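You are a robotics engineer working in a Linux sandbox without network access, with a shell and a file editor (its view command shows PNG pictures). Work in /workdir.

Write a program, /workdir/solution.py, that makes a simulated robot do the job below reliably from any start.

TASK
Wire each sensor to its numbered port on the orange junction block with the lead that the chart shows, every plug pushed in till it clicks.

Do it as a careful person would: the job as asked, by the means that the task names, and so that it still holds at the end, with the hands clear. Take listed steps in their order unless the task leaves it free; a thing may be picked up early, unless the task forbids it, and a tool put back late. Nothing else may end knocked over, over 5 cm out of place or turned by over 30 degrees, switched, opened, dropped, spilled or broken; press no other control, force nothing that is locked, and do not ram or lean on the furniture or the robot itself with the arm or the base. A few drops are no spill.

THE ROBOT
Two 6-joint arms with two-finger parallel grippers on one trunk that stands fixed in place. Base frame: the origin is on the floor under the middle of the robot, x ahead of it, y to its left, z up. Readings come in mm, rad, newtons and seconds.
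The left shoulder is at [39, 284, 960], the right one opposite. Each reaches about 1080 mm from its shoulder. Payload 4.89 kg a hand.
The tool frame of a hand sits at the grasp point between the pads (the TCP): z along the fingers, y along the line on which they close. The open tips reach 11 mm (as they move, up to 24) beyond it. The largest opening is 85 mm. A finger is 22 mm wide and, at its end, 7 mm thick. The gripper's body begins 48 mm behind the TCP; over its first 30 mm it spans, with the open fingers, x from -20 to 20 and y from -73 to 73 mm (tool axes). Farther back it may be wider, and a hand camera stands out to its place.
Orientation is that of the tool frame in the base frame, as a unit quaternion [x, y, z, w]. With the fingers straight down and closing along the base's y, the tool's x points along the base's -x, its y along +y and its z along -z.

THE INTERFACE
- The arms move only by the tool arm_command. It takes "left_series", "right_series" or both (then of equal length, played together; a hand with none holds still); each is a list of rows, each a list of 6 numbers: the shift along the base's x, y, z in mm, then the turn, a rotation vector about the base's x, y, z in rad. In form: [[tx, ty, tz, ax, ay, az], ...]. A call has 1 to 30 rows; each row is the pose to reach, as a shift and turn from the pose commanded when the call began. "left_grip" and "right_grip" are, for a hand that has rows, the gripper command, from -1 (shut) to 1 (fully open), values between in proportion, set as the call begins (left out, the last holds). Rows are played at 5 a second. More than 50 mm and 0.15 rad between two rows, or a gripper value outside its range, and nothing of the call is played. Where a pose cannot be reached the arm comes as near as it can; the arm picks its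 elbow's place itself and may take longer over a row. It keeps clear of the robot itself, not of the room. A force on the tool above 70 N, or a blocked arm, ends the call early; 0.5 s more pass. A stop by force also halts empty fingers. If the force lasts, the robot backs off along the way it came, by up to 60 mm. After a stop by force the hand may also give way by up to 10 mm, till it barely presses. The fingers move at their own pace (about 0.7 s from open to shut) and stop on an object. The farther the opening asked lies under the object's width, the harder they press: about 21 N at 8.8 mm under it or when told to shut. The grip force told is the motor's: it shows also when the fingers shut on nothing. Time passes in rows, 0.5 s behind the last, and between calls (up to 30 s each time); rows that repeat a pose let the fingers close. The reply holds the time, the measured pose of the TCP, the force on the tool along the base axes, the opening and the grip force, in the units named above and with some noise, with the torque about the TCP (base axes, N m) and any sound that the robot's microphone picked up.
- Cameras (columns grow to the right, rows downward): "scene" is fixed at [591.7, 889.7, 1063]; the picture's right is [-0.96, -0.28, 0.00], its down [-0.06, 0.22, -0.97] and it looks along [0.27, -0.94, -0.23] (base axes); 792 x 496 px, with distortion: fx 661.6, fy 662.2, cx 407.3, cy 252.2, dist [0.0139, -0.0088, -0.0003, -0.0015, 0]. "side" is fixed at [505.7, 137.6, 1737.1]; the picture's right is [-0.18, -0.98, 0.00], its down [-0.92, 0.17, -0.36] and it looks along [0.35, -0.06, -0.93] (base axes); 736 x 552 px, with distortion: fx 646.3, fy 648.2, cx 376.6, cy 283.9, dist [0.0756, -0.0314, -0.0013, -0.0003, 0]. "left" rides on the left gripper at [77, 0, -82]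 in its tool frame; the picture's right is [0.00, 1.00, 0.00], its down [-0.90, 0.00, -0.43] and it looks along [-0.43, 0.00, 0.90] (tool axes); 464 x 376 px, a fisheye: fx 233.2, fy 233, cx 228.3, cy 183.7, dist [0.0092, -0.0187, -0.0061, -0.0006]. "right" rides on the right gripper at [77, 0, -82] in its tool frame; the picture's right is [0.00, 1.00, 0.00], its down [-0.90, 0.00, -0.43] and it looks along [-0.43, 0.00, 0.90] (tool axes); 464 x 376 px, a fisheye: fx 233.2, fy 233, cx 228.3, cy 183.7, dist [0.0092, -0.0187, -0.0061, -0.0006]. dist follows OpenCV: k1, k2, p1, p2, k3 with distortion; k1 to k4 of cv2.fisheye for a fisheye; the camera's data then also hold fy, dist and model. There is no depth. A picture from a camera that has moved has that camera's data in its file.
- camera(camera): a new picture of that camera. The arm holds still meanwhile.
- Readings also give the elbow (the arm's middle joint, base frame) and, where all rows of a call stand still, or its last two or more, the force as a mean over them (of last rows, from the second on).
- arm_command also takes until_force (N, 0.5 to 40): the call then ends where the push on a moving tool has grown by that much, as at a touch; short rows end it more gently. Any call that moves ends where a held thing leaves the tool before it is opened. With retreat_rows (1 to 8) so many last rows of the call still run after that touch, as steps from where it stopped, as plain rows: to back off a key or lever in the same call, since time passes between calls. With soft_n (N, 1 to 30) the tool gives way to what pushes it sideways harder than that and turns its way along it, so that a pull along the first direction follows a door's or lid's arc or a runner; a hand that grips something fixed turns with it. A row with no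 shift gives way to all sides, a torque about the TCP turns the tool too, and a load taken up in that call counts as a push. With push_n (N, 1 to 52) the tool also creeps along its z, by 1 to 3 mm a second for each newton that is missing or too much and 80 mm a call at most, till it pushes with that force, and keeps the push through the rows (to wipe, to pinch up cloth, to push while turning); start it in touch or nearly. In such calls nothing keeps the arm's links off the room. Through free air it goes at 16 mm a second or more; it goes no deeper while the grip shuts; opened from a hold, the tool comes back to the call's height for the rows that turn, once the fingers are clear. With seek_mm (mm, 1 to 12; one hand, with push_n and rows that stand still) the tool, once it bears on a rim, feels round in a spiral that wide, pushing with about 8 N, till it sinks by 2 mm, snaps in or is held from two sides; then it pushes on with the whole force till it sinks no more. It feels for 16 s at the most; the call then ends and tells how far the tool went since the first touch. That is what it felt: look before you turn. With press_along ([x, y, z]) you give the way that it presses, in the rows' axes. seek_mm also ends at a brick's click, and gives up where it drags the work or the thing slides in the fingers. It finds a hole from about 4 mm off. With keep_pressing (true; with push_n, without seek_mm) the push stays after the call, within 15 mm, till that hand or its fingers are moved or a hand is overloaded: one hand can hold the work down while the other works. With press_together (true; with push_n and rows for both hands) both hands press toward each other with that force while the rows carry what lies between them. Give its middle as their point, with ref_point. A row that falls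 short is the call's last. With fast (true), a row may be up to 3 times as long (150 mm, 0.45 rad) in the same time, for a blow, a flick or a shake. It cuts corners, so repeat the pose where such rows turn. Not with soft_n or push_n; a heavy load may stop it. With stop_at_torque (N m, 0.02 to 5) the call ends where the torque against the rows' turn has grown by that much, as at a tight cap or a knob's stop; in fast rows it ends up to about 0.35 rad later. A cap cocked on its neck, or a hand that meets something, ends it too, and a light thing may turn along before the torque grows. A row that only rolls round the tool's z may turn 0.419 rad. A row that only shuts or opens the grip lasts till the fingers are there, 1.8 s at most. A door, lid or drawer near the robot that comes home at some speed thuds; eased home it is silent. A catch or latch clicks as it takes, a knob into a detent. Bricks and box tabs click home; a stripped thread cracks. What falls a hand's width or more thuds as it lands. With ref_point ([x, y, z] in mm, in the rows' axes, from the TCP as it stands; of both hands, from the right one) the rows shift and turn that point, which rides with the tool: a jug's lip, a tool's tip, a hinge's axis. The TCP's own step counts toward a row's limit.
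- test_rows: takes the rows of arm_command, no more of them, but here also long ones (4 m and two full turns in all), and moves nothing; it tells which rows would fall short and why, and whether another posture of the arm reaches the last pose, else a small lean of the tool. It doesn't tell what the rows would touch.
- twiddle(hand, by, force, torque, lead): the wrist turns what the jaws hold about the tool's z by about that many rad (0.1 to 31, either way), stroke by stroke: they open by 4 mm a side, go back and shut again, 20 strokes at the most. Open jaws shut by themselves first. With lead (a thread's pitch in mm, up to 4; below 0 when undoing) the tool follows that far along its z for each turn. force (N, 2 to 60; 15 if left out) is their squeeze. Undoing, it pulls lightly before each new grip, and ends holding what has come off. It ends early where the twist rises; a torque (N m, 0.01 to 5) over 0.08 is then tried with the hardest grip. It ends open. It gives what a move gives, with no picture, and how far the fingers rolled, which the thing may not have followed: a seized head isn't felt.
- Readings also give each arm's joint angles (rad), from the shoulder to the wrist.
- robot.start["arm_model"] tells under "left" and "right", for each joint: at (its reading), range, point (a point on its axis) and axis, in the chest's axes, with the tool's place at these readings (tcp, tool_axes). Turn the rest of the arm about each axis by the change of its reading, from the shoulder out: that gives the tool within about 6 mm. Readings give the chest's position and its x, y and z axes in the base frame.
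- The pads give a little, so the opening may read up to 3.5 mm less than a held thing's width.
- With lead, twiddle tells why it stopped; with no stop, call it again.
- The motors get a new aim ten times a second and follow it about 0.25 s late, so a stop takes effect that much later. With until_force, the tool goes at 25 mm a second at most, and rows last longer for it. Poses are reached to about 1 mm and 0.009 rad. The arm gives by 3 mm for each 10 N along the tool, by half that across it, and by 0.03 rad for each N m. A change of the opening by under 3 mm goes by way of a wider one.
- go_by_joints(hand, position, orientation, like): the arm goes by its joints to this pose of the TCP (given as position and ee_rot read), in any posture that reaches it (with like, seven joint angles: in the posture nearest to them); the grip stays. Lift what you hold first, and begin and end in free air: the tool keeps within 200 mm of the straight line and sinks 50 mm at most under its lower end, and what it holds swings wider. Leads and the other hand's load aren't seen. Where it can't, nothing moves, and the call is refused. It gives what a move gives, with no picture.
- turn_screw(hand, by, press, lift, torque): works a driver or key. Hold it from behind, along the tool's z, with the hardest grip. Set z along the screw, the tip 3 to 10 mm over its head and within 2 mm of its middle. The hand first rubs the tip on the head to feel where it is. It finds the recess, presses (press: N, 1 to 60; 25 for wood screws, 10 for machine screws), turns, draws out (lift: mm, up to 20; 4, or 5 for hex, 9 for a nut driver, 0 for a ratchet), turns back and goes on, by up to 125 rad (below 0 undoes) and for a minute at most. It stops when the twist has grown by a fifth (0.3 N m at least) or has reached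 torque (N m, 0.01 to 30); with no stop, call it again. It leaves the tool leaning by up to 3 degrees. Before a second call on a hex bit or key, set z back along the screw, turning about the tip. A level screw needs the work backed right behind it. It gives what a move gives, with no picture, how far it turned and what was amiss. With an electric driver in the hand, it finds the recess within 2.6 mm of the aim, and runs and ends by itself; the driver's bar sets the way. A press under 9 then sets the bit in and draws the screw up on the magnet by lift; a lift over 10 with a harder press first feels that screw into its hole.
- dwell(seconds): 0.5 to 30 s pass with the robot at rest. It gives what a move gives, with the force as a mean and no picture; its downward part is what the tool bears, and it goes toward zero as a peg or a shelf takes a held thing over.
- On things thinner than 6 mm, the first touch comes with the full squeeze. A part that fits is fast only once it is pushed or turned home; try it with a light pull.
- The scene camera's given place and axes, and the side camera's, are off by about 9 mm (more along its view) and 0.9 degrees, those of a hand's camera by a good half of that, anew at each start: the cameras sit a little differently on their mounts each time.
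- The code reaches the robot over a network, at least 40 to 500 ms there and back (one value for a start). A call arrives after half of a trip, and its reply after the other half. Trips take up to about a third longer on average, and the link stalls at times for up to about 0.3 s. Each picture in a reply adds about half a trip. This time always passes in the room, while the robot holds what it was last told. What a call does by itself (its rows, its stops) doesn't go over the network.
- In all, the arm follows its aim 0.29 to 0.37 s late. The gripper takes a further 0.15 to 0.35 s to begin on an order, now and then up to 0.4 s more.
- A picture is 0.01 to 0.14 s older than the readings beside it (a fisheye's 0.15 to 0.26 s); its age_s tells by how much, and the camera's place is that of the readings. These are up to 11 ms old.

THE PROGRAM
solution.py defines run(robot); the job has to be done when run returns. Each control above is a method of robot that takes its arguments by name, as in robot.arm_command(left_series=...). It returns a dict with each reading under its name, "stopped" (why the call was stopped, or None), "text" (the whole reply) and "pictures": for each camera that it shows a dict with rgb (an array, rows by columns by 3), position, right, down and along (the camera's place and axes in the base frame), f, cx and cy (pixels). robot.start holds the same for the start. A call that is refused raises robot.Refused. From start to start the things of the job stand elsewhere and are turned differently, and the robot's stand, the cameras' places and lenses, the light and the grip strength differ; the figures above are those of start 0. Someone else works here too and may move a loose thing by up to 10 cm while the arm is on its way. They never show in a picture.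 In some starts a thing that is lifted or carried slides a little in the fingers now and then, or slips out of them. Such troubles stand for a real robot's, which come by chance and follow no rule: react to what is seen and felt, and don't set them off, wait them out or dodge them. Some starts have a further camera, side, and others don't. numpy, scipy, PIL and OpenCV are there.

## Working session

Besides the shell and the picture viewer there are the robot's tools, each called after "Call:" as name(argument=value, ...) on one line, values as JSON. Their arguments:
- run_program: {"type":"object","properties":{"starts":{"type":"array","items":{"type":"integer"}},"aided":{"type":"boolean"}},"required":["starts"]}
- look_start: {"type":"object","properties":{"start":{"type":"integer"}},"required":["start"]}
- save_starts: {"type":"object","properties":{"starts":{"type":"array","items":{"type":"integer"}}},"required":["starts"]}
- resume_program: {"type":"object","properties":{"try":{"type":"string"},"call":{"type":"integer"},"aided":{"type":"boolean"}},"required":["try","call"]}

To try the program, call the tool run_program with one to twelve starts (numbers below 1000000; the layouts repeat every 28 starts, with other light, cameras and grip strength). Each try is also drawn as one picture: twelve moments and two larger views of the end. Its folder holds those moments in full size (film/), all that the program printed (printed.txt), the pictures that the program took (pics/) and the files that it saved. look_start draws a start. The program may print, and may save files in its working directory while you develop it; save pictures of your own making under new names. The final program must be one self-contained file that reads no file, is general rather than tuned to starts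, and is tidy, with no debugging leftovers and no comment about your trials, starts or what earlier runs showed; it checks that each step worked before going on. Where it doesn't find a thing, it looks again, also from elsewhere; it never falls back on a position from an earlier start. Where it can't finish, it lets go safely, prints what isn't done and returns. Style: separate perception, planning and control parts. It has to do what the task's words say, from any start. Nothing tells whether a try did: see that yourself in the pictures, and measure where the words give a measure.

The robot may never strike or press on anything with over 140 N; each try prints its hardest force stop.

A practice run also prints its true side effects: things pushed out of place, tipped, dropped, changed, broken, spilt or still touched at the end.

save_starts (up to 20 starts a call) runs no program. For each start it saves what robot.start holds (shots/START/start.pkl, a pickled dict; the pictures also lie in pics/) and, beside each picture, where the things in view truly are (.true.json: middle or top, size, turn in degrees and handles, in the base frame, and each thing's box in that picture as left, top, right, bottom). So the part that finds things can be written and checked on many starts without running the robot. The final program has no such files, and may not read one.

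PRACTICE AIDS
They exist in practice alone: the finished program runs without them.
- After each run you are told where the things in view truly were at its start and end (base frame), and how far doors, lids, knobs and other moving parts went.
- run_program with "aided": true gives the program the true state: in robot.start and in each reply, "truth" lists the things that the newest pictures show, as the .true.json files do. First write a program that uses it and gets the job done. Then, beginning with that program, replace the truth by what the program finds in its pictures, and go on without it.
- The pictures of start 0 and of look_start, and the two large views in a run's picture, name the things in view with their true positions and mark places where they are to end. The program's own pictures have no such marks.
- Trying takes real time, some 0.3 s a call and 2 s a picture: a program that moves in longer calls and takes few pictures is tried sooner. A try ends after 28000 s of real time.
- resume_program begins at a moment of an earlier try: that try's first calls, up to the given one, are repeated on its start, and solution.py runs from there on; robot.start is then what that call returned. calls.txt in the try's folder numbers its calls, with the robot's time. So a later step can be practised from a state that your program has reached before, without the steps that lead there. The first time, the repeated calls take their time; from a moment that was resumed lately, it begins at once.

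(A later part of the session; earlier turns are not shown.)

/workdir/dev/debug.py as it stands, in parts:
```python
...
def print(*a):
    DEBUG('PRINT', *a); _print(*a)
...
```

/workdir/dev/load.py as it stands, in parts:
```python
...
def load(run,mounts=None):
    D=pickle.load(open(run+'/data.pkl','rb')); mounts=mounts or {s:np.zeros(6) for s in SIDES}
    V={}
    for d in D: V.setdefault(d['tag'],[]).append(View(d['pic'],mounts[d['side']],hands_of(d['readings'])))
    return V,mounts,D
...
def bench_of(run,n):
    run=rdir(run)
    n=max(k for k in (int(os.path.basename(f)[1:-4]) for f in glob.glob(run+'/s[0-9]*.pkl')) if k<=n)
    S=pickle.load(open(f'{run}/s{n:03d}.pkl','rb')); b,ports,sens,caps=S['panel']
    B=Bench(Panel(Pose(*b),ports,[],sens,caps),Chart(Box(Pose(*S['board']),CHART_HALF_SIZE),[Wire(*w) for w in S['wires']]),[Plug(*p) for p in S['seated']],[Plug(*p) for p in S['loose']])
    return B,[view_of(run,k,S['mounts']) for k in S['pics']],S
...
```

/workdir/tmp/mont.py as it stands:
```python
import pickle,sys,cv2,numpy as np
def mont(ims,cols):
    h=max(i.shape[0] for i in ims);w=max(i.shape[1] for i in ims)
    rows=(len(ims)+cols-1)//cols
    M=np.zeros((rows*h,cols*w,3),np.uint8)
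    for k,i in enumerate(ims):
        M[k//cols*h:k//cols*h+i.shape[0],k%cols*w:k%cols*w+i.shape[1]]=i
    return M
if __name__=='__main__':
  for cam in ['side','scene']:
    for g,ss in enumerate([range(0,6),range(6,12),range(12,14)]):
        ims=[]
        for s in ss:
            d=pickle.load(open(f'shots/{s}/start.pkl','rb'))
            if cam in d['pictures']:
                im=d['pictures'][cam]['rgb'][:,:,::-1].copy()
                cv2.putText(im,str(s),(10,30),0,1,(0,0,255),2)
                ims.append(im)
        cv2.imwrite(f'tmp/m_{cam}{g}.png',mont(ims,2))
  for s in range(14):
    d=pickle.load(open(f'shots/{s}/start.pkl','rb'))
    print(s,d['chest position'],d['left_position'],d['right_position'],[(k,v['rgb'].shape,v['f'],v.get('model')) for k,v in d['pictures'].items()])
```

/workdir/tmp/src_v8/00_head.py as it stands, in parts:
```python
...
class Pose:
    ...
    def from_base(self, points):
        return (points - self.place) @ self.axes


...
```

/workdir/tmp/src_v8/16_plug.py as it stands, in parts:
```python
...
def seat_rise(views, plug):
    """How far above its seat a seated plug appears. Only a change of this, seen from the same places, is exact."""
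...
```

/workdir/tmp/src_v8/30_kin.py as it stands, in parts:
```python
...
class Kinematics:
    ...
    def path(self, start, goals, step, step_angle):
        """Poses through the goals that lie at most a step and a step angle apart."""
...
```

```bash
cd /workdir && nproc && cat > tmp/rise.py <<'E'
import os
os.environ['OMP_NUM_THREADS']='1'; os.environ['OPENBLAS_NUM_THREADS']='1'
exec(open('/workdir/dev/load.py').read())
from multiprocessing import Pool
def one(run):
    out={}
    for f in sorted(glob.glob(run+'/s[0-9]*.pkl'),key=lambda f:int(os.path.basename(f)[1:-4])):
        n=int(os.path.basename(f)[1:-4])
        B,V,S=bench_of(run,n); V=V[:8]
        T=sum((v.d['truth'] or [] for v in V),[])
        for p in B.seated:
            t=[t for t in T if t['name']==p.colour+' plug' and np.linalg.norm(np.array(t['centre'])-p.middle)<12]
            z=(t[0]['centre'][2]+sum(t[0]['foot_top_z']))/3-796.7 if t else np.nan
            out.setdefault((p.colour,int(round(B.panel.block.from_base(p.middle)[0]/5)*5)),[]).append((n,seat_rise(V,p),z))
    return run,out
if __name__=='__main__':
    runs=sorted(glob.glob('/workdir/runs/02[238]_*'))
    with Pool(min(8,os.cpu_count())) as P: R=dict(P.map(one,runs))
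    pickle.dump(R,open('/workdir/tmp/rise.pkl','wb'))
E
time python3 tmp/rise.py; cat > tmp/rise2.py <<'E'
import pickle,numpy as np,os
R=pickle.load(open('/workdir/tmp/rise.pkl','rb')); N=0; A=[]
for run,o in R.items():
    for k,L in o.items():
        L=np.array(L); N+=len(L); A+=list(L[:,1]-L[:,2])
        if np.ptp(L[:,1])>1.1 or np.nanmax(L[:,2])>0.9:
            print(os.path.basename(run),k,' '.join(f'{r:.2f}/{z:.1f}' for n,r,z in L))
print(N,np.nanpercentile(A,[0,1,5,25,50,75,95,99,100]))
E
python3 tmp/rise2.py
```

```text
2
022_start41 ('blue', 240) 8.50/6.6 1.75/-0.0 1.75/-0.0 2.00/-0.0 1.75/-0.0
023_start56 ('blue', 100) 1.25/-0.0 2.00/-0.0 2.25/-0.0 1.50/-0.0 1.50/-0.0 1.00/-0.0 1.25/-0.0 1.75/-0.0 1.75/-0.0 1.75/-0.0 1.50/-0.0 2.25/-0.0 2.00/-0.0 1.75/-0.0 2.00/-0.0 2.25/-0.0 1.75/-0.0 1.25/-0.0
023_start56 ('black', 175) 0.75/-0.0 2.50/-0.0 1.25/-0.0 1.75/-0.0 2.00/-0.0 1.75/-0.0 0.75/-0.0 2.25/-0.0 1.25/-0.0 1.25/-0.0 0.75/-0.0 2.50/-0.0 0.25/-0.0 2.00/-0.0
023_start56 ('black', -100) 4.00/-0.0 4.25/-0.0 4.00/-0.0 4.75/-0.0 4.25/-0.0 2.75/-0.0 4.25/-0.0 4.00/-0.0 4.50/-0.0 5.00/-0.0 4.00/-0.0 4.50/-0.0 4.25/-0.0
023_start56 ('yellow', -60) 1.75/-0.0 1.50/-0.0 1.25/-0.0 2.00/-0.0 1.75/-0.0 1.25/-0.0 2.50/-0.0 1.75/-0.0 1.25/-0.0 2.50/-0.0
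023_start57 ('black', 175) 2.25/-0.0 2.50/-0.0 1.75/-0.0 1.75/-0.0 2.00/-0.0 2.50/-0.0 1.75/-0.0 1.00/-0.0
023_start57 ('black', -100) 6.00/-0.0 6.00/-0.0 5.00/-0.0 5.50/-0.0 5.00/-0.0 4.75/-0.0 4.25/-0.0
023_start58 ('black', 175) 3.25/-0.0 3.25/-0.0 4.00/-0.0 4.25/-0.0 4.25/-0.0 5.75/1.3 5.50/0.3 5.25/0.3 4.75/0.3 4.75/0.3 3.75/0.3
023_start58 ('black', -100) 6.75/-0.0 6.00/-0.0 5.25/-0.0 6.25/-0.0 6.25/-0.0 5.25/-0.0 7.50/-0.0 11.75/-0.0 7.50/-0.0 5.75/-0.0
023_start58 ('yellow', -60) 2.00/-0.0 2.00/-0.0 1.50/-0.0 2.25/-0.0 3.00/-0.0 3.00/-0.0 1.75/-0.0 2.00/-0.0
023_start59 ('blue', 240) 2.25/-0.0 3.00/-0.0 2.25/-0.0 2.00/-0.0 2.00/-0.0 2.50/-0.0 2.00/-0.0 2.25/-0.0 1.50/-0.0 1.75/-0.0 2.50/-0.0 2.00/-0.0
023_start59 ('blue', 100) 3.00/-0.0 4.25/-0.0 3.25/-0.0 3.25/-0.0 3.50/-0.0 2.75/-0.0 2.25/-0.0 4.00/-0.0 3.00/-0.0 3.75/-0.0 3.75/-0.0
023_start59 ('black', 175) 4.25/-0.0 4.25/-0.0 3.50/-0.0 3.50/-0.0 3.75/-0.0 2.50/-0.0 3.50/-0.0 3.00/-0.0 2.75/-0.0
023_start59 ('black', -100) 6.25/-0.0 4.75/-0.0 5.00/-0.0 5.50/-0.0 5.50/-0.0 5.50/-0.0 5.50/-0.0 5.50/-0.0
023_start60 ('black', 175) 4.25/-0.0 4.50/-0.0 4.25/-0.0 3.25/-0.0 4.50/-0.0 3.50/0.3 4.25/0.3 4.00/0.3 3.50/0.3
023_start60 ('black', -100) 4.75/-0.0 5.00/-0.0 4.25/-0.0 5.75/-0.0 4.75/-0.0 4.75/-0.0 5.25/-0.0 5.50/-0.0
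023_start61 ('blue', 240) 2.00/-0.0 2.25/-0.0 1.00/-0.0 1.75/-0.0 1.50/-0.0 1.50/-0.0 1.50/-0.0 1.25/-0.0 1.50/-0.0 1.25/-0.0 1.75/-0.0
023_start61 ('blue', 100) 2.25/-0.0 2.25/-0.0 2.00/-0.0 2.50/-0.0 2.25/-0.0 2.75/-0.0 2.25/-0.0 2.75/-0.0 3.25/-0.0 2.75/-0.0
023_start61 ('black', 175) 1.75/-0.0 2.00/-0.0 1.50/-0.0 1.50/-0.0 2.25/-0.0 1.00/-0.0 1.50/-0.0 2.00/-0.0
023_start61 ('black', -100) 6.00/-0.0 5.75/-0.0 6.00/-0.0 6.50/-0.0 5.50/-0.0 5.75/-0.0 5.25/-0.0
023_start62 ('blue', 240) 1.50/-0.0 1.75/-0.0 1.25/-0.0 0.75/-0.0 1.00/-0.0 0.75/-0.0 1.25/-0.0 1.00/-0.0 0.50/-0.0 1.00/-0.0 1.00/-0.0 1.00/-0.0 1.25/-0.0
023_start62 ('blue', 100) 1.75/-0.0 1.00/-0.0 2.25/-0.0 1.75/-0.0 1.25/-0.0 2.25/-0.0 1.75/-0.0 2.75/-0.0 1.75/-0.0 1.75/-0.0 2.50/-0.0
023_start62 ('black', 175) -0.75/0.3 -0.25/0.3 -0.75/0.3 0.00/0.3 -0.50/0.3 0.25/0.3 -1.00/0.3 -0.50/0.3 -0.50/0.3
023_start62 ('black', -100) 3.75/-0.0 5.50/-0.0 5.75/-0.0 6.25/-0.0 5.25/-0.0 4.00/-0.0 5.75/-0.0 6.50/-0.0
023_start63 ('black', 175) 3.50/-0.0 0.75/-0.0 0.75/-0.0 2.00/-0.0 0.25/-0.0 0.75/-0.0 -0.25/-0.0 4.00/-0.0
023_start63 ('black', -100) 6.00/-0.0 5.00/-0.0 6.25/-0.0 5.75/-0.0 6.00/-0.0 6.00/-0.0 5.75/-0.0
023_start63 ('green', 20) 2.50/0.3 2.50/0.3 3.75/0.3
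023_start64 ('black', 175) 0.75/-0.0 1.00/-0.0 2.25/-0.0 0.75/-0.0 1.25/-0.0 1.00/-0.0
023_start64 ('black', -100) 4.50/-0.0 5.75/-0.0 5.75/-0.0 6.00/-0.0 6.00/-0.0
023_start65 ('black', -100) 4.50/-0.0 5.75/-0.0 4.75/-0.0 5.00/-0.0 5.75/-0.0 6.25/-0.0 5.50/-0.0
023_start66 ('blue', 240) 1.25/-0.0 1.00/-0.0 1.00/-0.0 1.25/-0.0 0.50/-0.0 1.25/-0.0 0.75/-0.0 1.00/-0.0 0.00/-0.0 0.25/-0.0 0.75/-0.0 0.25/-0.0
023_start66 ('black', 175) 1.00/0.3 0.00/0.3 1.25/0.3 0.50/0.3 0.00/0.3 0.75/0.3 1.00/0.3 0.50/0.3
023_start67 ('black', 175) 1.50/-0.0 1.75/-0.0 0.75/-0.0 0.50/-0.0 2.75/-0.0 0.50/-0.0 0.00/-0.0 0.50/-0.0
023_start67 ('black', -100) 4.25/-0.0 4.75/-0.0 5.75/-0.0 5.25/-0.0 5.00/-0.0 4.25/-0.0 6.00/-0.0
023_start67 ('yellow', -60) 1.00/-0.0 2.25/-0.0 1.25/-0.0 0.75/-0.0 1.50/-0.0
028_start102 ('black', -100) 5.00/-0.0 4.50/-0.0 4.25/-0.0 4.00/-0.0 5.00/-0.0 5.25/-0.0 5.25/-0.0 5.00/-0.0 4.75/-0.0
028_start105 ('black', 175) -0.25/-0.0 0.25/-0.0 0.75/-0.0 -0.25/-0.0 0.25/-0.0 2.50/1.3 1.50/-0.0 1.50/-0.0 -0.25/-0.0 4.75/-0.0 0.50/-0.0 0.75/-0.0
028_start105 ('black', -100) 5.75/-0.0 5.75/-0.0 6.50/-0.0 5.75/-0.0 5.25/-0.0 5.75/-0.0 5.75/-0.0 6.25/-0.0 5.75/-0.0 5.00/-0.0 6.75/-0.0
028_start105 ('green', -175) 1.25/-0.0 1.25/-0.0 1.25/-0.0 1.00/-0.0 1.00/-0.0 0.75/-0.0 1.75/1.0 1.75/1.0
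028_start133 ('black', -100) 5.50/-0.0 6.25/-0.0 6.25/-0.0 5.50/-0.0 6.00/-0.0 5.00/-0.0 4.25/-0.0 5.50/-0.0 4.25/-0.0 4.50/-0.0 4.25/-0.0 5.00/-0.0 6.00/-0.0 6.25/-0.0 6.00/-0.0
028_start133 ('yellow', -60) 1.75/-0.0 1.25/-0.0 2.50/-0.0 1.50/-0.0 2.25/-0.0 2.00/-0.0 1.50/-0.0 2.50/-0.0 2.75/-0.0 1.50/-0.0 2.25/-0.0 2.25/-0.0 1.75/-0.0
028_start133 ('purple', 305) 2.50/1.3 2.00/1.3
028_start54 ('black', 175) 1.25/-0.0 1.25/-0.0 1.50/-0.0 0.75/-0.0 3.50/-0.0 0.75/-0.0 1.50/-0.0 3.00/-0.0
028_start54 ('black', -100) 7.00/-0.0 5.00/-0.0 6.25/-0.0 5.00/-0.0 6.25/-0.0 6.25/-0.0 6.00/-0.0
028_start55 ('black', 175) 2.75/-0.0 2.75/-0.0 2.25/-0.0 3.50/-0.0 2.75/-0.0 2.75/-0.0 3.25/-0.0 2.75/-0.0 2.75/-0.0
028_start55 ('black', -100) 4.75/-0.0 4.00/-0.0 6.00/-0.0 5.75/-0.0 4.75/-0.0 4.50/-0.0 4.75/-0.0 4.25/-0.0
028_start55 ('yellow', -60) 1.25/0.3 1.00/0.3 1.50/0.3 1.75/-0.0 0.50/-0.0 1.00/-0.0
028_start71 ('blue', 100) 1.75/-0.0 1.50/-0.0 3.25/0.3 2.25/-0.4 2.00/-0.4 1.75/-0.4 2.00/-0.4 1.50/-0.4 2.00/-0.4 1.75/-0.4 2.00/-0.4 2.00/-0.4
028_start71 ('black', 175) 2.00/-0.0 2.25/-0.0 3.25/-0.0 2.50/-0.0 3.75/-0.0 2.75/-0.0 3.00/-0.0 3.50/-0.0 4.00/-0.0 4.25/-0.0
028_start73 ('black', 175) 4.25/-0.0 4.75/-0.0 3.00/-0.0 1.00/-0.0 5.00/-0.0 5.50/0.3 6.00/0.3 4.75/0.3 5.75/0.3
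028_start73 ('black', -100) 6.50/-0.0 6.00/-0.0 6.25/-0.0 8.25/-0.0 7.75/-0.0 5.75/-0.0 6.25/-0.0 6.75/-0.0
028_start74 ('blue', 240) 2.00/0.3 1.75/-0.0 1.00/0.3 0.75/0.3 2.00/-0.0 1.25/-0.0 1.75/-0.0 1.75/-0.0 1.25/-0.0 1.75/-0.0 1.00/-0.0 1.25/-0.0
028_start74 ('black', -100) 5.25/-0.0 5.00/-0.0 5.25/-0.0 5.50/-0.0 5.00/-0.0 4.00/-0.0 5.50/-0.0 4.50/-0.0 4.25/-0.0
028_start74 ('black', 175) 2.25/-0.0 1.50/-0.0 2.25/-0.0 0.75/-0.0 1.75/-0.0 1.75/-0.0 2.50/-0.0 2.50/-0.0
028_start74 ('yellow', -60) 1.75/-0.0 1.75/-0.0 1.00/-0.0 1.50/-0.0 1.75/-0.0 2.50/-0.0
028_start81 ('blue', 240) 1.75/-0.0 1.75/-0.0 1.50/-0.0 1.25/-0.0 1.25/-0.0 1.50/-0.0 1.25/-0.0 1.00/-0.0 1.00/-0.0 1.00/-0.0 1.25/-0.0 1.00/-0.0 0.25/-0.0 1.50/-0.0 1.25/-0.0 1.50/-0.0 1.50/-0.0
028_start81 ('purple', 305) 2.00/-0.0 0.50/-0.0 0.00/-0.0 0.25/-0.0 1.50/-0.0 1.25/-0.0 0.75/-0.0 1.25/-0.0 0.00/-0.0 1.25/-0.0 0.75/-0.0 0.75/-0.0 0.75/-0.0
028_start81 ('purple', -20) 1.50/-0.0 1.50/-0.0 1.25/-0.0 2.00/-0.0 2.00/-0.0 2.00/-0.0 2.50/-0.0 1.25/-0.0 2.00/-0.0 2.50/-0.0 3.00/0.3 3.00/0.3
028_start81 ('yellow', -60) 0.50/0.3 1.25/0.3 1.50/0.3 1.50/0.3 -0.25/0.3 0.75/0.3 1.75/0.3 1.50/0.3 0.75/0.3
028_start82 ('blue', 100) 1.75/-0.0 2.00/-0.0 2.25/-0.0 1.00/-0.0 1.25/-0.0 2.00/-0.0 2.50/-0.0 1.75/-0.0 1.50/-0.0 1.50/-0.0
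028_start82 ('black', 175) 2.50/-0.0 2.75/-0.0 3.25/-0.0 3.25/-0.0 3.25/-0.0 4.25/0.3 5.00/0.3 4.25/0.3 4.00/0.3
028_start82 ('black', -100) 5.25/-0.0 5.00/-0.0 5.75/-0.0 6.25/-0.0 5.50/-0.0 7.75/2.3 7.25/2.3 6.75/2.3
028_start83 ('black', -100) 5.75/-0.0 5.50/-0.0 5.00/-0.0 3.75/-0.0 4.25/-0.0 5.25/-0.0 4.25/-0.0 4.75/-0.0 4.00/-0.0 4.50/-0.0
028_start83 ('yellow', -60) 2.25/-0.0 1.00/-0.0 1.50/-0.0 2.25/-0.0 1.75/-0.0 2.50/-0.0 2.00/-0.0 1.25/-0.0
028_start99 ('blue', 240) 1.75/0.3 2.00/-0.0 1.00/0.3 0.00/0.3 1.50/0.3 1.25/-0.0 1.50/-0.0 0.75/-0.0 1.25/-0.0 0.75/-0.0 0.75/-0.0 0.75/-0.0 0.75/-0.0 1.00/-0.0 1.00/-0.0 1.00/-0.0
028_start99 ('blue', 100) 2.25/-0.0 2.25/-0.0 2.50/0.3 2.00/0.3 2.25/0.3 4.50/0.3 2.50/-0.0 2.75/-0.0 2.50/-0.0 2.75/-0.0 2.50/-0.0 3.00/-0.0 2.75/-0.0 2.50/-0.0 2.50/-0.0
028_start99 ('black', 175) 4.50/-0.0 1.75/-0.4 2.75/-0.4 1.25/-0.0 4.00/-0.0 3.75/-0.0 4.25/-0.0 5.00/-0.0 5.50/-0.0 5.00/-0.0 5.25/-0.0 5.75/-0.0 3.75/-0.0
028_start99 ('black', -100) 5.75/-0.0 5.00/-0.0 7.00/-0.0 7.00/-0.0 6.25/-0.0 6.50/-0.0 6.25/-0.0
028_start99 ('green', 20) 2.75/-0.0 2.25/-0.0 4.00/-0.0
1680 [-1.3        -0.71666667 -0.21666667  0.78333333  1.78333333  2.78333333
  5.53333333  6.28333333 11.78333333]
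real	2m11.712s
user	4m9.401s
sys	0m2.039s
```

```bash
cd /workdir && cat > tmp/lat.py <<'E'
import glob,re,numpy as np,os
A=[]
for f in sorted(glob.glob('/workdir/runs/02[0-8]*/log.txt')):
    m=0
    for l in open(f):
        if '] landed' in l or '] gap' in l:
            F=np.array(re.findall(r'\[([^\[\]]*)\]',l)[-1].split(),float); m=max(m,np.hypot(*F[:2]))
            if '] gap' in l:
                A.append(m)
                if m>4: print(f.split('/')[-2],l.strip(),round(m,1))
                m=0
print(len(A),np.percentile(A,[50,75,90,95,99]))
E
python3 tmp/lat.py; cat src/32_plan.py
```

```text
028_start82 [468 1321s] gap 14.3 33.8 [-7.65  2.99  8.26] 8.2
327 [0.64031242 0.89442719 1.17046999 1.35571166 1.80779436]
# ---- Grips ---------------------------------------------------------------------------

def both_ways(*sizes):
    return (0.0, *(sign * size for size in sizes for sign in (-1, 1)))


@dataclass
class GripStyle:
    """What a grip may be like: its distance from the plug's tip and the angle between fingers and plug
    (each the best first), its turn about the plug, its turn about the vertical, and how far the fingers
    nudge the plug sideways before they land."""
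    spots: tuple
    pitches: tuple
    rolls: tuple = both_ways(0.08, 0.13)
    yaws: tuple = both_ways(*np.arange(1, 9) / 10)
    nudges: tuple = both_ways(9.0, 14.0)

    def choices(self):
        """Rows of cost, pitch, roll, yaw, nudge, distance from the tip and room beside the plug, the cheapest first."""
        turns = {*product(self.rolls, self.yaws, [0.0]), *product(self.rolls[:3], self.yaws[:7], self.nudges)}
        return sorted((1.7 * abs(pitch - self.pitches[0]) / np.ptp(self.pitches) + 2 * abs(roll) + 5 * abs(yaw)
                       + 0.5 * np.sqrt(abs(nudge)) + 0.1 * abs(spot - self.spots[0]) + 0.15 * (6 - margin),
                       pitch, roll, yaw, nudge, spot, margin)
                      for pitch, (roll, yaw, nudge), spot, margin in product(self.pitches, turns, self.spots, (6, 3)))


FOR_PLUGGING = GripStyle((GRIP_SPOT, 30.5, 38.0), (0.79, 0.96, 1.12))
FOR_LIFTING = GripStyle((GRIP_SPOT, 39.0, 25.0, 17.0), (1.55, 1.25, 1.85, 0.96, 2.2, 0.7))


@dataclass
class Grip:
    """`way` is the last poses of the open hand, `held` the plug as it will lie in the tool frame."""
    side: str
    plug: Plug
    from_tip: float
    way: list
    opening: float
    held: Plug
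    cost: float = 0.0


def radius_at(from_tip):
    return PLUG_RADIUS if from_tip < BODY_END else CABLE_RADIUS


def housing_tops(bench, spacing):
    return joined(plane_grid(box.pose.shifted(box.half[2] * UP),
                             *(np.linspace(-half, half, int(2 * half / spacing) + 2) for half in box.half[:2]))
                  for box in bench.housings)


def panel_tops(bench):
    """Points on top of the housings and of the plugs that are seated in them."""
    return joined([housing_tops(bench, 20), *(plug.point(np.array([BODY_END, 70.0])) for plug in bench.seated)])


def lift_over(things, points):
    """How far points have to be raised to pass well over things."""
    pairs = cKDTree(level(things)).sparse_distance_matrix(cKDTree(level(points)), 22.0, output_type="ndarray")
    return (things[pairs["i"], 2] - points[pairs["j"], 2] + 15).max(initial=0.0)


class Obstacles:
    """What a hand at a plug must keep clear of (housings, other plugs, the chart) or had better spare (cables)."""

    def __init__(self, bench, target, from_tip=GRIP_SPOT):
        self.bench, self.tops = bench, panel_tops(bench)
        rings = [plug.rings(np.arange(4.0, 70 if plug in bench.seated else 50, 5), 6.5)
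                 for plug in bench.plugs if plug is not target]
        own = cable_points(plug.cable for plug in bench.plugs if plug.colour == target.colour)
        cables = [cable_points(plug.cable for plug in bench.plugs if plug.colour != target.colour),
                  own[np.linalg.norm(np.cross(own - target.middle, target.axis), axis=1) > 9]]
        self.solid, self.cables = (points[np.linalg.norm(level(points - target.point(from_tip)), axis=1) < 200]
                                   for points in (joined([*rings, housing_tops(bench, 4)]), joined(cables)))

    def allow(self, arm, pose):
        """Whether an arm reaches a pose with its wrist clear of the panel."""
        return arm.reaches(pose) and lift_over(self.tops, arm.underside(pose)) == 0

    def room(self, pose, opening):
        """The least distance of the fingertips, and of the rest of the hand, from anything solid."""
        boxes, local = hand_boxes(opening), pose.from_base(self.solid)
        distances = [box.distance(local).min(initial=50.0) for box in boxes]
        corners = pose.to_base(np.vstack([box.corners() for box in boxes]))
        chart = self.bench.chart.board.distance(corners).min() - 4
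        table = corners[16:, 2].min() - self.bench.panel.table_height
        return min(distances[:2]), min(*distances[2:], chart, table)

    def cable_in_the_way(self, pose, opening):
        """About how many millimetres of cable the hand meets as it comes down to a pose."""
        lowered = pose.from_base(self.cables[:, None] - np.outer([0.0, 15.0, 35.0, 60.0, 90.0], UP))
        return 2 * np.any([box.distance(lowered) < 2 for box in hand_boxes(opening)], axis=(0, 2)).sum()

    def cable_between(self, pose, opening, heights):
        """About how many millimetres of cable lie, at some heights, over where the fingertips land and close."""
        sweep = Box(Pose((FINGER_TIP - 19) * UP, np.eye(3)), np.array([PAD_HALF_WIDTH, opening / 2 + 7.4, 19]))
        lowered = pose.from_base(self.cables[:, None] - np.outer(heights, UP))
        return 2 * ramp(sweep.distance(lowered).min(axis=1), 4.0, 1.0).sum()

    def camera_caught(self, pose):
        """How likely the camera, which is a hook on its stalk, dips under a cable as the hand comes down to a pose."""
        offsets = self.cables - pose.to_base(CAMERA_BODY)
        above, near = ramp(offsets[:, 2], 5.0, 20.0), ramp(np.linalg.norm(level(offsets), axis=1), 50.0, 25.0)
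        return (above * near).max(initial=0.0)

    def cable_cost(self, pose, opening):
        """The cost of the cables that a hand would pinch, close round, brush or hook as it comes down to a pose."""
        return (min(10.0, 1.5 * self.cable_between(pose, opening, (-CABLE_RADIUS, 15.0)))
                + min(6.0, 0.3 * self.cable_between(pose, opening - 15, (50.0, 80.0, 110.0)))
                + min(5.0, 0.035 * self.cable_in_the_way(pose, opening)) + 3 * self.camera_caught(pose))


def grip_pose(plug, table_height, opening, pitch, roll, yaw, from_tip):
    """A pose that takes a plug with the lower corners of the pads, the fingers at `pitch` to its axis.

    With a yaw the closing fingers turn the plug by that much. Also gives how far the corners reach past the
    plug's axis, and the plug as it will lie in the tool frame."""
    axis = turn(yaw * UP) @ plug.axis
    down = turn(roll * axis) @ frame(axis, -UP)[:, 0]
    axes = frame(np.cos(pitch) * axis + np.sin(pitch) * down, axis)
    spot, radius = plug.point(from_tip), radius_at(from_tip)
    lowest = table_height + 0.1 * radius + (opening / 2 + 7) * abs(axes[2, 1])
    bite = min(15.0 - radius, (spot[2] - lowest) / -down[2])
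    corner = np.array([-PAD_HALF_WIDTH * np.sign(np.cos(pitch)), 0.0, FINGER_TIP])
    contact = corner - bite * (down @ axes) + np.clip(-bite / np.tan(2 * pitch), -9, 9) * (axis @ axes)
    held = Plug(plug.colour, contact + (from_tip - PLUG_LENGTH / 2) * (axis @ axes), axis @ axes)
    return Pose(spot - axes @ contact, axes), bite, held


def best_grip(plug, style, bench, arms, dearest):
    """The cheapest grip on a plug that one of the arms reaches with room for its hand, or None."""
    radius, obstacles, best = radius_at(style.spots[0]), Obstacles(bench, plug, style.spots[0]), None
    for cost, pitch, roll, yaw, nudge, spot, margin in style.choices():
        if cost >= dearest:
            break
        opening = round(2 * (PLUG_RADIUS / np.cos(yaw) + 9 * abs(np.tan(yaw)) + margin))
        pose, bite, held = grip_pose(plug, bench.panel.table_height, opening, pitch, roll, yaw, spot)
        aside, over_cable = nudge * level(pose.axes[:, 1]), 2.3 * CABLE_RADIUS * UP
        shifts = (over_cable, over_cable + aside + 2.5 * unit(aside), aside)
        way = [pose.shifted(shift) for shift in shifts] if nudge else [pose]
        sides = [side for side, arm in arms.items()
                 if bite > 0.55 * radius and arm.reaches(pose.shifted(50 * UP)) and obstacles.allow(arm, way[-1])]
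        if not sides:
            continue
        tips, rest = np.min([obstacles.room(each, opening) for each in way[::2]], axis=0)
        if tips < 1 or rest < 3:
            continue
        cost += (0.5 * max(0.0, radius - 1 - bite) + 0.3 * max(0.0, 5 - tips) + 0.15 * max(0.0, 10 - rest)
                 + obstacles.cable_cost(way[-1], opening))
        if cost < dearest:
            best, dearest = Grip(nearest_side(sides, pose), plug, spot, way, opening, held, cost), cost
    return best


def nearest_side(sides, pose):
    return max(sides, key=lambda side: OUTWARD[side] * pose.to_base(-200 * UP)[1])


def is_fenced(plug, place, bench):
    """Whether lifting a lead at a place would draw it up through the loop of another one."""
    for wire in bench.chart.wires:
        lead = bench.ends_of(wire.colour)
        if (lead and wire.colour != plug.colour and area_distance(lead, place)[0] < 3
                and passes_under(plug, lead, 4.0 if bench.open_sockets(wire) else -3.0)):
            return True
    return False


def plug_grip(plug, style, bench, arms, dearest):
    """The cheapest grip of a style on a loose plug, or None."""
    return None if is_fenced(plug, plug.middle, bench) else best_grip(plug, style, bench, arms, dearest)


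def cable_grip(plug, best_length, bench, arms, dearest, cost_per_mm=0.03, for_mate=False):
    """The cheapest grip on a plug's cable near a length from that plug (or from its mate), or None.

    The grip's plug is a stand-in: it lies where the plug would be if the cable ran straight from the fingers."""
    lengths = TRACE_STEP * np.arange(len(plug.cable))
    lengths, sign = (CABLE_LENGTH - lengths, -1) if for_mate else (lengths, 1)
    best = None
    for i in sorted(range(2, len(lengths) - 1), key=lambda i: abs(lengths[i] - best_length)):
        place, axis = plug.cable[i], sign * unit(plug.cable[i - 1] - plug.cable[i + 1])
        extra = 1.5 + cost_per_mm * abs(lengths[i] - best_length)
        if extra < dearest and abs(axis[2]) < 0.8 and not (plug in bench.loose and is_fenced(plug, place, bench)):
            stand_in = Plug(plug.colour, place + (lengths[i] + PLUG_LENGTH / 2) * axis, axis)
            style = GripStyle((PLUG_LENGTH + lengths[i],), FOR_LIFTING.pitches,
                              rolls=both_ways(0.3, 0.6), yaws=both_ways(0.3, 0.6), nudges=())
            grip = best_grip(stand_in, style, bench, arms, min(dearest - extra, 6.0))
            if grip:
                grip.cost += extra
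                best, dearest = grip, grip.cost
    return best


def lifting_grip(plug, bench, arms):
    """The cheapest grip, on a loose plug or on its cable, that will do to lay it down elsewhere, or None."""
    grip = plug_grip(plug, FOR_LIFTING, bench, arms, 8.0)
    return (cable_grip(plug, 0.0, bench, arms, grip.cost if grip else 12.0) or grip
            or best_grip(plug, FOR_LIFTING, bench, arms, 25.0))


# ---- Carrying ------------------------------------------------------------------------

def holding_pose(held, tip, axis, beyond):
    """The hand's pose that puts the held plug's tip at a place, along an axis, with the fingers toward `beyond`."""
    axes = frame(axis, beyond) @ frame(held.axis, np.cross(held.axis, LEFTWARD)).T
    return Pose(tip - axes @ held.tip, axes)


def plugging_pose(held, tip, heading):
    return holding_pose(held, tip, -UP, heading)


def carrying_pose(held, tip, heading, arm):
    """The most upright pose in reach with the held plug's tip at a place. Its cable then falls toward the heading."""
    plugging = plugging_pose(held, tip, heading)
    for angle in np.arange(angle_between(plugging.axes[:, 2], -UP), 0.0, -0.15):
        pose = plugging.turned(angle * np.cross(UP, heading), tip)
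        if arm.reaches(pose.shifted(80 * UP)):
            return pose
    return plugging


def usual_hold(colour):
    """A plug as it lies in the fingers after the best grip for plugging."""
    lying = Plug(colour, PLUG_RADIUS * UP, AHEAD)
    return grip_pose(lying, 0.0, RELEASE_OPENING, FOR_PLUGGING.pitches[0], 0.0, 0.0, GRIP_SPOT)[2]


def plugging_heading(held, plug, bench, arm, spare_reach=10.0):
    """The best heading for a hand that holds a plug in its seat, or None if arm or fingertips cannot get there."""
    fingertip = plugging_pose(held, plug.tip, bench.panel.away).to_base(hand_boxes(2 * PLUG_RADIUS)[0].corners())
    if fingertip[:, 2].min() < plug.point(PIN_END)[2]:
        return None
    obstacles, choices = Obstacles(bench, plug), []
    for swing in np.arange(-7, 8) * 0.13:
        heading = turn(swing * UP) @ bench.panel.away
        pose = plugging_pose(held, plug.tip, heading)
        low, high, higher = (arm.reaches(pose.shifted(rise * UP + spare_reach * heading)) for rise in (-5, 75, 140))
        if low and high:
            room = min(obstacles.room(pose, RELEASE_OPENING)[1], 15.0)
            if room > 1:
                brushed = min(1.0, 0.01 * obstacles.cable_in_the_way(pose, RELEASE_OPENING))
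                cost = abs(swing) - 0.1 * room + brushed + 1.5 * obstacles.camera_caught(pose) - higher
                choices.append((cost, heading))
    return min(choices, key=lambda choice: choice[0])[1] if choices else None


def able_arms(colour, socket, bench, arms):
    """The arms that reach a socket with so much to spare that it does not matter just how they hold the plug."""
    return {side: arm for side, arm in arms.items()
            if plugging_heading(usual_hold(colour), seated_plug(colour, socket), bench, arm, 40.0) is not None}


def tethered(place, colour, from_tip, bench):
    """A place for a spot of a lead, drawn toward the lead's seated end as far as the cable between them needs."""
    longest = SLACK_SHARE * (CABLE_LENGTH - max(0.0, from_tip - PLUG_LENGTH))
    for plug in bench.seated_of(colour):
        span = place - plug.point(PLUG_LENGTH)
        allowed = np.sqrt(max(0.0, longest ** 2 - span[2] ** 2))
        place = place - unit(level(span)) * max(0.0, np.linalg.norm(level(span)) - allowed)
    return place


def clear_way(goals, bench, arm, held=None):
    """Poses along a way, raised so that the wrist, the hand and a held plug pass over the panel and the other leads."""
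    poses = [goals[0], *arm.path(goals[0], goals[1:], 25.0, 0.12)]
    cables = [plug.cable if not held or plug.colour != held.colour else plug.cable[:14 * (plug in bench.seated)]
              for plug in bench.plugs]
    tops = panel_tops(bench)
    things = joined([tops, *cables])
    if held:
        hand = joined([held.tip * min(1.0, 60 / np.linalg.norm(held.tip)), hand_points(2 * PLUG_RADIUS)])
    else:
        hand = hand_points(FULL_OPENING)
    lifts = [max(lift_over(things, pose.to_base(hand)), lift_over(tops, arm.underside(pose))) for pose in poses]
    apart = np.abs(np.subtract.outer(*[np.arange(len(poses))] * 2))
    lifts = np.max(lifts - 20 * np.maximum(apart - 1, 0), axis=1)
    return [pose.shifted(lift * UP) for pose, lift in zip(poses, lifts)]


def rounding_depth(plug, bench):
< truncated lines 286-324 >
....0, 40 - space) + 0.008 * np.abs(depth - 125)
    for loop in bench.loops:
        costs += 0.15 * np.maximum(0.0, 45 - area_distance(loop, middles))
    for spot in tried:
        costs += 2 * ramp(np.linalg.norm(middles - spot, axis=1), 200, 60)
    moves = level(middles - now.middle)
    costs += 0.004 * (np.linalg.norm(moves, axis=1) + np.abs(across - block.from_base(socket)[0]))
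    costs += 3 * slack * (1 + np.sum(unit(moves) * axes, axis=1)) + 0.3 * (1 - axes @ now.axis)
    for mate in bench.ends_of(now.colour):
        seated = mate in bench.seated
        pulls = level(middles - (mate.middle if seated else mate.cable[-1]))
        costs += 1.5 * (1 - slack) * (1 - np.sum(unit(pulls) * axes, axis=1))
        costs += 0.02 * np.maximum(0.0, np.abs(np.linalg.norm(pulls, axis=1) - 250) - 60)
        if seated:
            spans = np.linalg.norm(pulls + (PLUG_LENGTH / 2 - from_tip) * axes, axis=1)
            costs += 100 * (spans > SLACK_SHARE * (CABLE_LENGTH - from_tip))
    return ((costs[i], Plug(now.colour, middles[i], axes[i])) for i in np.argsort(costs)[:1500] if costs[i] < 100)


def laying_pose(held, grip, hand, socket, bench, arms, tried):
    """The hand's pose that lays the held plug on a free, untried spot where it is easy to take again, or None."""
    best, lowest, able = None, np.inf, able_arms(held.colour, socket, bench, arms)
    for cost, plug in laying_spots(held.to_base(hand), grip.from_tip, socket, bench, tried):
        if cost >= lowest:
            break
        flat, again = (holding_pose(hold, plug.tip, plug.axis, -UP) for hold in (held, usual_hold(held.colour)))
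        poses = (flat.turned(lean * bench.panel.rightward, plug.point(grip.from_tip)).shifted(25 * lean * UP)
                 for lean in (0.0, 0.25, 0.5))
        pose = next(filter(arms[grip.side].reaches, poses), None)
        cost += 7 * all(not arm.reaches(again.shifted(20 * bench.panel.away)) for arm in able.values())
        if pose and cost < lowest:
            obstacles = Obstacles(bench, plug, (grip.from_tip + GRIP_SPOT) / 2)
            room = min(*obstacles.room(pose, RELEASE_OPENING), *obstacles.room(again, RELEASE_OPENING))
            if room > 6 and obstacles.allow(arms[grip.side], pose):
                best, lowest = pose, cost
    return best


def drawing_way(held, grip, hand, bench, arm):
    """A way that draws a plug backward by its cable, out from under what lies on it."""
    backward = -min(grip.from_tip, 110.0) * unit(level(hand.axes @ held.axis))
    return clear_way([hand.shifted(10 * UP), hand.shifted(10 * UP + backward)], bench, arm, held)


def laying_way(held, grip, hand, goal, bench, arm):
    """A way to just above a laying pose. A plug that dangles over the panel is hoisted, any other is drawn along."""
    dangling = max(0.0, grip.from_tip - GRIP_SPOT)
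    if bench.panel.block.from_base(held.to_base(hand).tip)[1] > 30:
        goals = [hand.shifted(25 * UP)]
    else:
        height = bench.panel.block.place[2] + 90 + dangling
        places = [hand.place, goal.place + dangling * level(goal.axes @ held.axis)]
        goals = [Pose(tethered(level(place) + height * UP, held.colour, grip.from_tip, bench), pose.axes)
                 for place, pose in zip(places, (hand, goal))]
    return clear_way([*goals, goal.shifted(25 * UP)], bench, arm, held)


def flipping_way(plug, from_tip, held, hand, bench):
    """A way that swings the loop of a wired lead, held at some distance from a plug, over to the panel's front.

    It dips to the table, since the loop springs back, and comes up again, so that the cable is let go slack."""
    panel, spot = bench.panel, held.to_base(hand).point(from_tip)
    span = next(mate for mate in bench.seated_of(plug.colour) if mate is not plug).middle - plug.middle
    near, far = 0.95 * SLACK_SHARE * np.array([from_tip - PLUG_LENGTH, CABLE_LENGTH + PLUG_LENGTH - from_tip])
    share = np.clip((near ** 2 - far ** 2) / (2 * span @ span) + 0.5, -0.15, 1.15)
    hinge = plug.point(PLUG_LENGTH) + share * span
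    radius = np.sqrt(max(0.0, min(near ** 2 - share ** 2 * (span @ span), far ** 2)))
    dip = np.arctan2(hinge[2] - panel.table_height - 20, radius)
    angles = np.append(np.linspace(np.arctan2((spot - hinge)[2], (spot - hinge) @ panel.away), np.pi + dip, 18), np.pi)
    places = hinge + radius * (np.outer(np.cos(angles), panel.away) + np.outer(np.sin(angles), UP))
    places += np.outer(ramp(angles - angles[0], 1.0, 0.0), spot - places[0])
    crosswise = np.copysign(1.0, hand.axes[:, 0] @ panel.rightward) * panel.rightward
    leaning = turn_between(hand.axes, frame(turn(panel.rightward) @ -UP, crosswise))
    way = [hand.turned(share * leaning, spot).shifted(place - spot)
           for share, place in zip(ramp(angles - angles[0], 0.0, 1.6), places)]
    return [pose.shifted(max(0.0, panel.table_height + 4 - lowest_point(pose)) * UP) for pose in way]


def lowest_point(hand):
    return hand.to_base(hand_points(RELEASE_OPENING))[:, 2].min()


def returning_way(held, grip, hand, bench, arm):
    """A way back to where the held lead was taken."""
    goal = grip.way[-1]
    return [*clear_way([hand, Pose(level(goal.place) + hand.place * UP, goal.axes)], bench, arm, held), goal]


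def rising_pose(hand, panel):
    """A pose above all cables with the fingers straight down, so that none stays on them."""
    rise = max(0.0, panel.block.place[2] + FREE_HEIGHT - hand.place[2])
    return Pose(hand.place + rise * UP, frame(-UP, np.cross(hand.axes[:, 1], -UP)))


def tipped_pose(hand, tilt, panel):
    """The hand, turned about its palm to a tilt from upright: a turn about the tool's x and one about its y."""
    return hand.turned(turn_between(hand.axes, rising_pose(hand, panel).axes @ turn([*tilt, 0.0])), hand.to_base(PALM))


def freeing_way(hand, tilt, panel):
    """A way that tips a hand with a cable on it, takes it over the sockets to slacken that, then rises."""
    tipped = tipped_pose(hand, tilt, panel)
    depth = (tipped.to_base(CAMERA_BODY if tilt[1] < 0 else PALM) - panel.block.place) @ panel.away
    slack = tipped.shifted(max(0.0, panel.block.place[2] + 70 - lowest_point(tipped)) * UP - depth * panel.away)
    top = rising_pose(slack, panel)
    return [slack, Pose(top.place, slack.axes), top]


# ---- The order of the work -----------------------------------------------------------

PLUG_IN, RESEAT, LAY_DOWN, FLIP = "plug in", "reseat", "lay down", "flip"


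@dataclass
class Step:
    action: str
    plug: Plug
    grip: Grip
    socket: np.ndarray = None

    @property
    def cost(self):
        return max(0.2 * self.grip.cost, self.grip.cost - 4) if self.action == PLUG_IN else 4 + 0.2 * self.grip.cost


@dataclass
class Effort:
    """The steps spent on a lead since its last click, how many of the latest ones failed, and where it was laid."""
    steps: int = 0
    failures: int = 0
    spots: list = field(default_factory=list)

    @property
    def needs_moving(self):
        return self.failures % 3 == 2


def hindrance(first, later, bench):
    """How much the loop of a lead, once wired, would lie over a later lead, and what else speaks against this order:
    a loop behind the later lead's sockets, or that lead lying on top of the first."""
    block, plugs = bench.panel.block, bench.loose_of(later.colour)
    left, right = np.sort(block.from_base(np.array(first.sockets))[:, 0])
    depth = np.interp(right - left, [140, 200, 275, 330], [195, 170, 130, 120])

    def inside(points):
        shares = (block.from_base(joined(points))[:, :2] - [(left + right) / 2, 0]) / [(right - left) / 2 + 20, depth]
        return ramp(np.linalg.norm(shares, axis=1), 1.25, 0.9).sum()

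    spanned = sum(left < block.from_base(socket)[0] < right for socket in bench.open_sockets(later))
    buried = any(passes_under(plug, plugs, 6.0) for plug in bench.loose_of(first.colour))
    return (inside(plug.middle for plug in plugs) + 0.05 * inside(plug.cable for plug in plugs),
            spanned * depth / 400 + 1.3 * buried)


def lead_costs(bench):
    """For each lead still to wire, the least hindrance among all the orders that begin with it."""
    wires = {wire.colour: wire for wire in bench.chart.wires if bench.open_sockets(wire)}
    pairs = {(a, b): np.array(hindrance(wires[a], wires[b], bench)) for a, b in permutations(wires, 2)}

    def total(order):
        sums = [sum((pairs[a, b] for b in order[i + 1:]), np.zeros(2)) for i, a in enumerate(order)]
        return sum(min(covered, 1.0) + rest for covered, rest in sums)

    return {colour: 8 * min(total(order) for order in permutations(wires) if order[0] == colour) for colour in wires}


def socket_for(plug, wire, bench):
    """The socket that a loose plug has to take so that the bend, which its cable keeps, spans the sockets untwisted."""
    sockets = sorted(bench.open_sockets(wire), key=lambda socket: socket @ bench.panel.rightward)
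    mates = [mate for mate in bench.loose_of(plug.colour) if mate is not plug]
    outline = joined([plug.cable, *(mate.cable[::-1] for mate in mates), *(mate.tip for mate in mates)]) - plug.tip
    bends_left = np.cross(outline[:-1], outline[1:])[:, 2].sum() > 0
    return sockets[-1 if bends_left else 0]


def plug_step(plug, socket, bench, arms, effort):
    """What to do with a loose plug, or None: into its socket if it can be taken well, else to a better place."""
    able = {} if effort.needs_moving else able_arms(plug.colour, socket, bench, arms)
    grip = plug_grip(plug, FOR_PLUGGING, bench, able, 7.5)
    if grip:
        return Step(PLUG_IN, plug, grip, socket)
    grip = lifting_grip(plug, bench, arms)
    return grip and Step(LAY_DOWN, plug, grip, socket)


def reseating_step(bench, arms, efforts):
    """A step that plugs a doubtful plug in anew, or None."""
    for plug in (plug for plug in bench.doubtful if efforts[plug.colour].failures < 2):
        held = usual_hold(plug.colour)
        for side in sorted(arms, key=lambda side: -OUTWARD[side] * plug.middle[1]):
            heading = plugging_heading(held, plug, bench, arms[side])
            if heading is not None:
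                pose = plugging_pose(held, plug.tip + 4 * UP, heading)
                grip = Grip(side, plug, GRIP_SPOT, [pose.shifted(-35 * pose.axes[:, 2]), pose], RELEASE_OPENING, held)
                return Step(RESEAT, plug, grip, plug.point(PIN_END))
    return None


def flipping_step(bench, arms, efforts):
    """A step that takes the loop of the lead just wired off the leads that it covers, or None.

    The loop is taken nearer to its outer plug, so that it ends askew and leaves the sockets between its plugs clear.
    A loop between sockets far apart is left alone: it would spring back."""
    loop = bench.seated_of(bench.seated[-1].colour) if bench.seated else []
    if len(loop) < 2 or efforts[loop[0].colour].steps > 1:
        return None
    inner, outer = sorted(loop, key=lambda plug: np.linalg.norm(plug.middle - bench.panel.block.place))
    span = np.linalg.norm(outer.middle - inner.middle)
    covers = any(area_distance(loop, plug.middle)[0] < 20 or np.sum(area_distance(loop, plug.cable) < 0) > 3
                 for plug in bench.loose)
    if span > CABLE_LENGTH / 2 or not covers:
        return None
    grips = [(plug, cable_grip(plug, CABLE_LENGTH / 2 + share * span, bench, arms, 7.5, cost_per_mm=0.07))
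             for plug, share in ((outer, -0.3), (inner, 0.3))]
    return next((Step(FLIP, plug, grip) for plug, grip in grips if grip and grip.from_tip > 0.4 * CABLE_LENGTH), None)


def fetching_step(wire, bench, arms):
    """A step that brings the unseen plug of a begun lead back by its cable, or None."""
    plug = bench.seated_of(wire.colour)[0]
    grip = cable_grip(plug, 30.0, bench, arms, 11.0, for_mate=True)
    return grip and Step(LAY_DOWN, plug, grip, bench.open_sockets(wire)[0])


def turn_cost(plug, socket, wire, bench):
    """How ill it suits to begin a lead with this plug: its mate should stay behind it, and toward the other socket."""
    toward_other = unit(sum(wire.sockets) - 2 * socket)
    return sum(3 * ramp((plug.point(100.0) - mate.point(100.0)) @ bench.panel.away, 0, 30)
               + 6 * ramp((mate.middle - socket) @ toward_other, 20, -20)
               for mate in bench.loose_of(plug.colour) if mate is not plug)


def next_step(bench, arms, efforts):
    """The step to do next, or None. A begun lead is finished first."""
    best = reseating_step(bench, arms, efforts) or flipping_step(bench, arms, efforts)
    if best:
        return best
    costs, candidates, lowest = lead_costs(bench), [], np.inf
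    for wire in (wire for wire in bench.chart.wires if bench.open_sockets(wire)):
        plugs, effort, begun = bench.loose_of(wire.colour), efforts[wire.colour], len(bench.seated_of(wire.colour))
        rank = costs[wire.colour] + 5 * max(0, effort.steps - 3) + 4 * (2 - begun - len(plugs)) - 25 * begun
        sockets = [socket_for(plug, wire, bench) for plug in plugs]
        turn_costs = [turn_cost(plug, socket, wire, bench) for plug, socket in zip(plugs, sockets)]
        for plug, socket, cost in zip(plugs, sockets, turn_costs):
            candidates.append((rank + cost - min(turn_costs) + 4 * (plug.likeness < SURE),
                               partial(plug_step, plug, socket, bench, arms, effort)))
        if begun and not plugs:
            candidates.append((rank, partial(fetching_step, wire, bench, arms)))
    for rank, plan in sorted(candidates, key=lambda candidate: candidate[0]):
        step = plan() if rank < lowest else None
        if step and rank + step.cost < lowest:
            best, lowest = step, rank + step.cost
    return best


# ---- Places to look from -------------------------------------------------------------

def survey_poses(panel, spread, depth, height, lean):
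    """Poses of both hands with their cameras to either side of the panel's middle."""
    middle = (panel.sockets.min(axis=0) + panel.sockets.max(axis=0)) / 2
    return {side: camera_pose(middle + panel.block.axes @ [-OUTWARD[side] * spread, depth, height], panel.away, lean)
            for side in SIDES}


def watching_pose(side, place, bench, arm):
    """A pose above the cables from which the free hand sees the other hand's plug from the side."""
    panel, choices = bench.panel, []
    outward, rise = -OUTWARD[side] * panel.rightward, max(85.0, panel.block.place[2] + 165 - place[2])
    for aside, behind in ((205, 95), (225, 45), (275, 60)):
        pose = camera_pose(place + aside * outward + behind * panel.away + rise * UP,
                           (0.75 - 0.0055 * behind) * panel.away - outward, 0.8)
        choices.append(clear_way([pose], bench, arm)[0])
    return min(choices, key=lambda pose: round(pose.place[2]))


def parking_pose(side, panel):
    """A pose that leaves the table to the other hand."""
    return camera_pose(np.array([560.0, OUTWARD[side] * 480, panel.table_height + 340]), AHEAD, 0.3)
```

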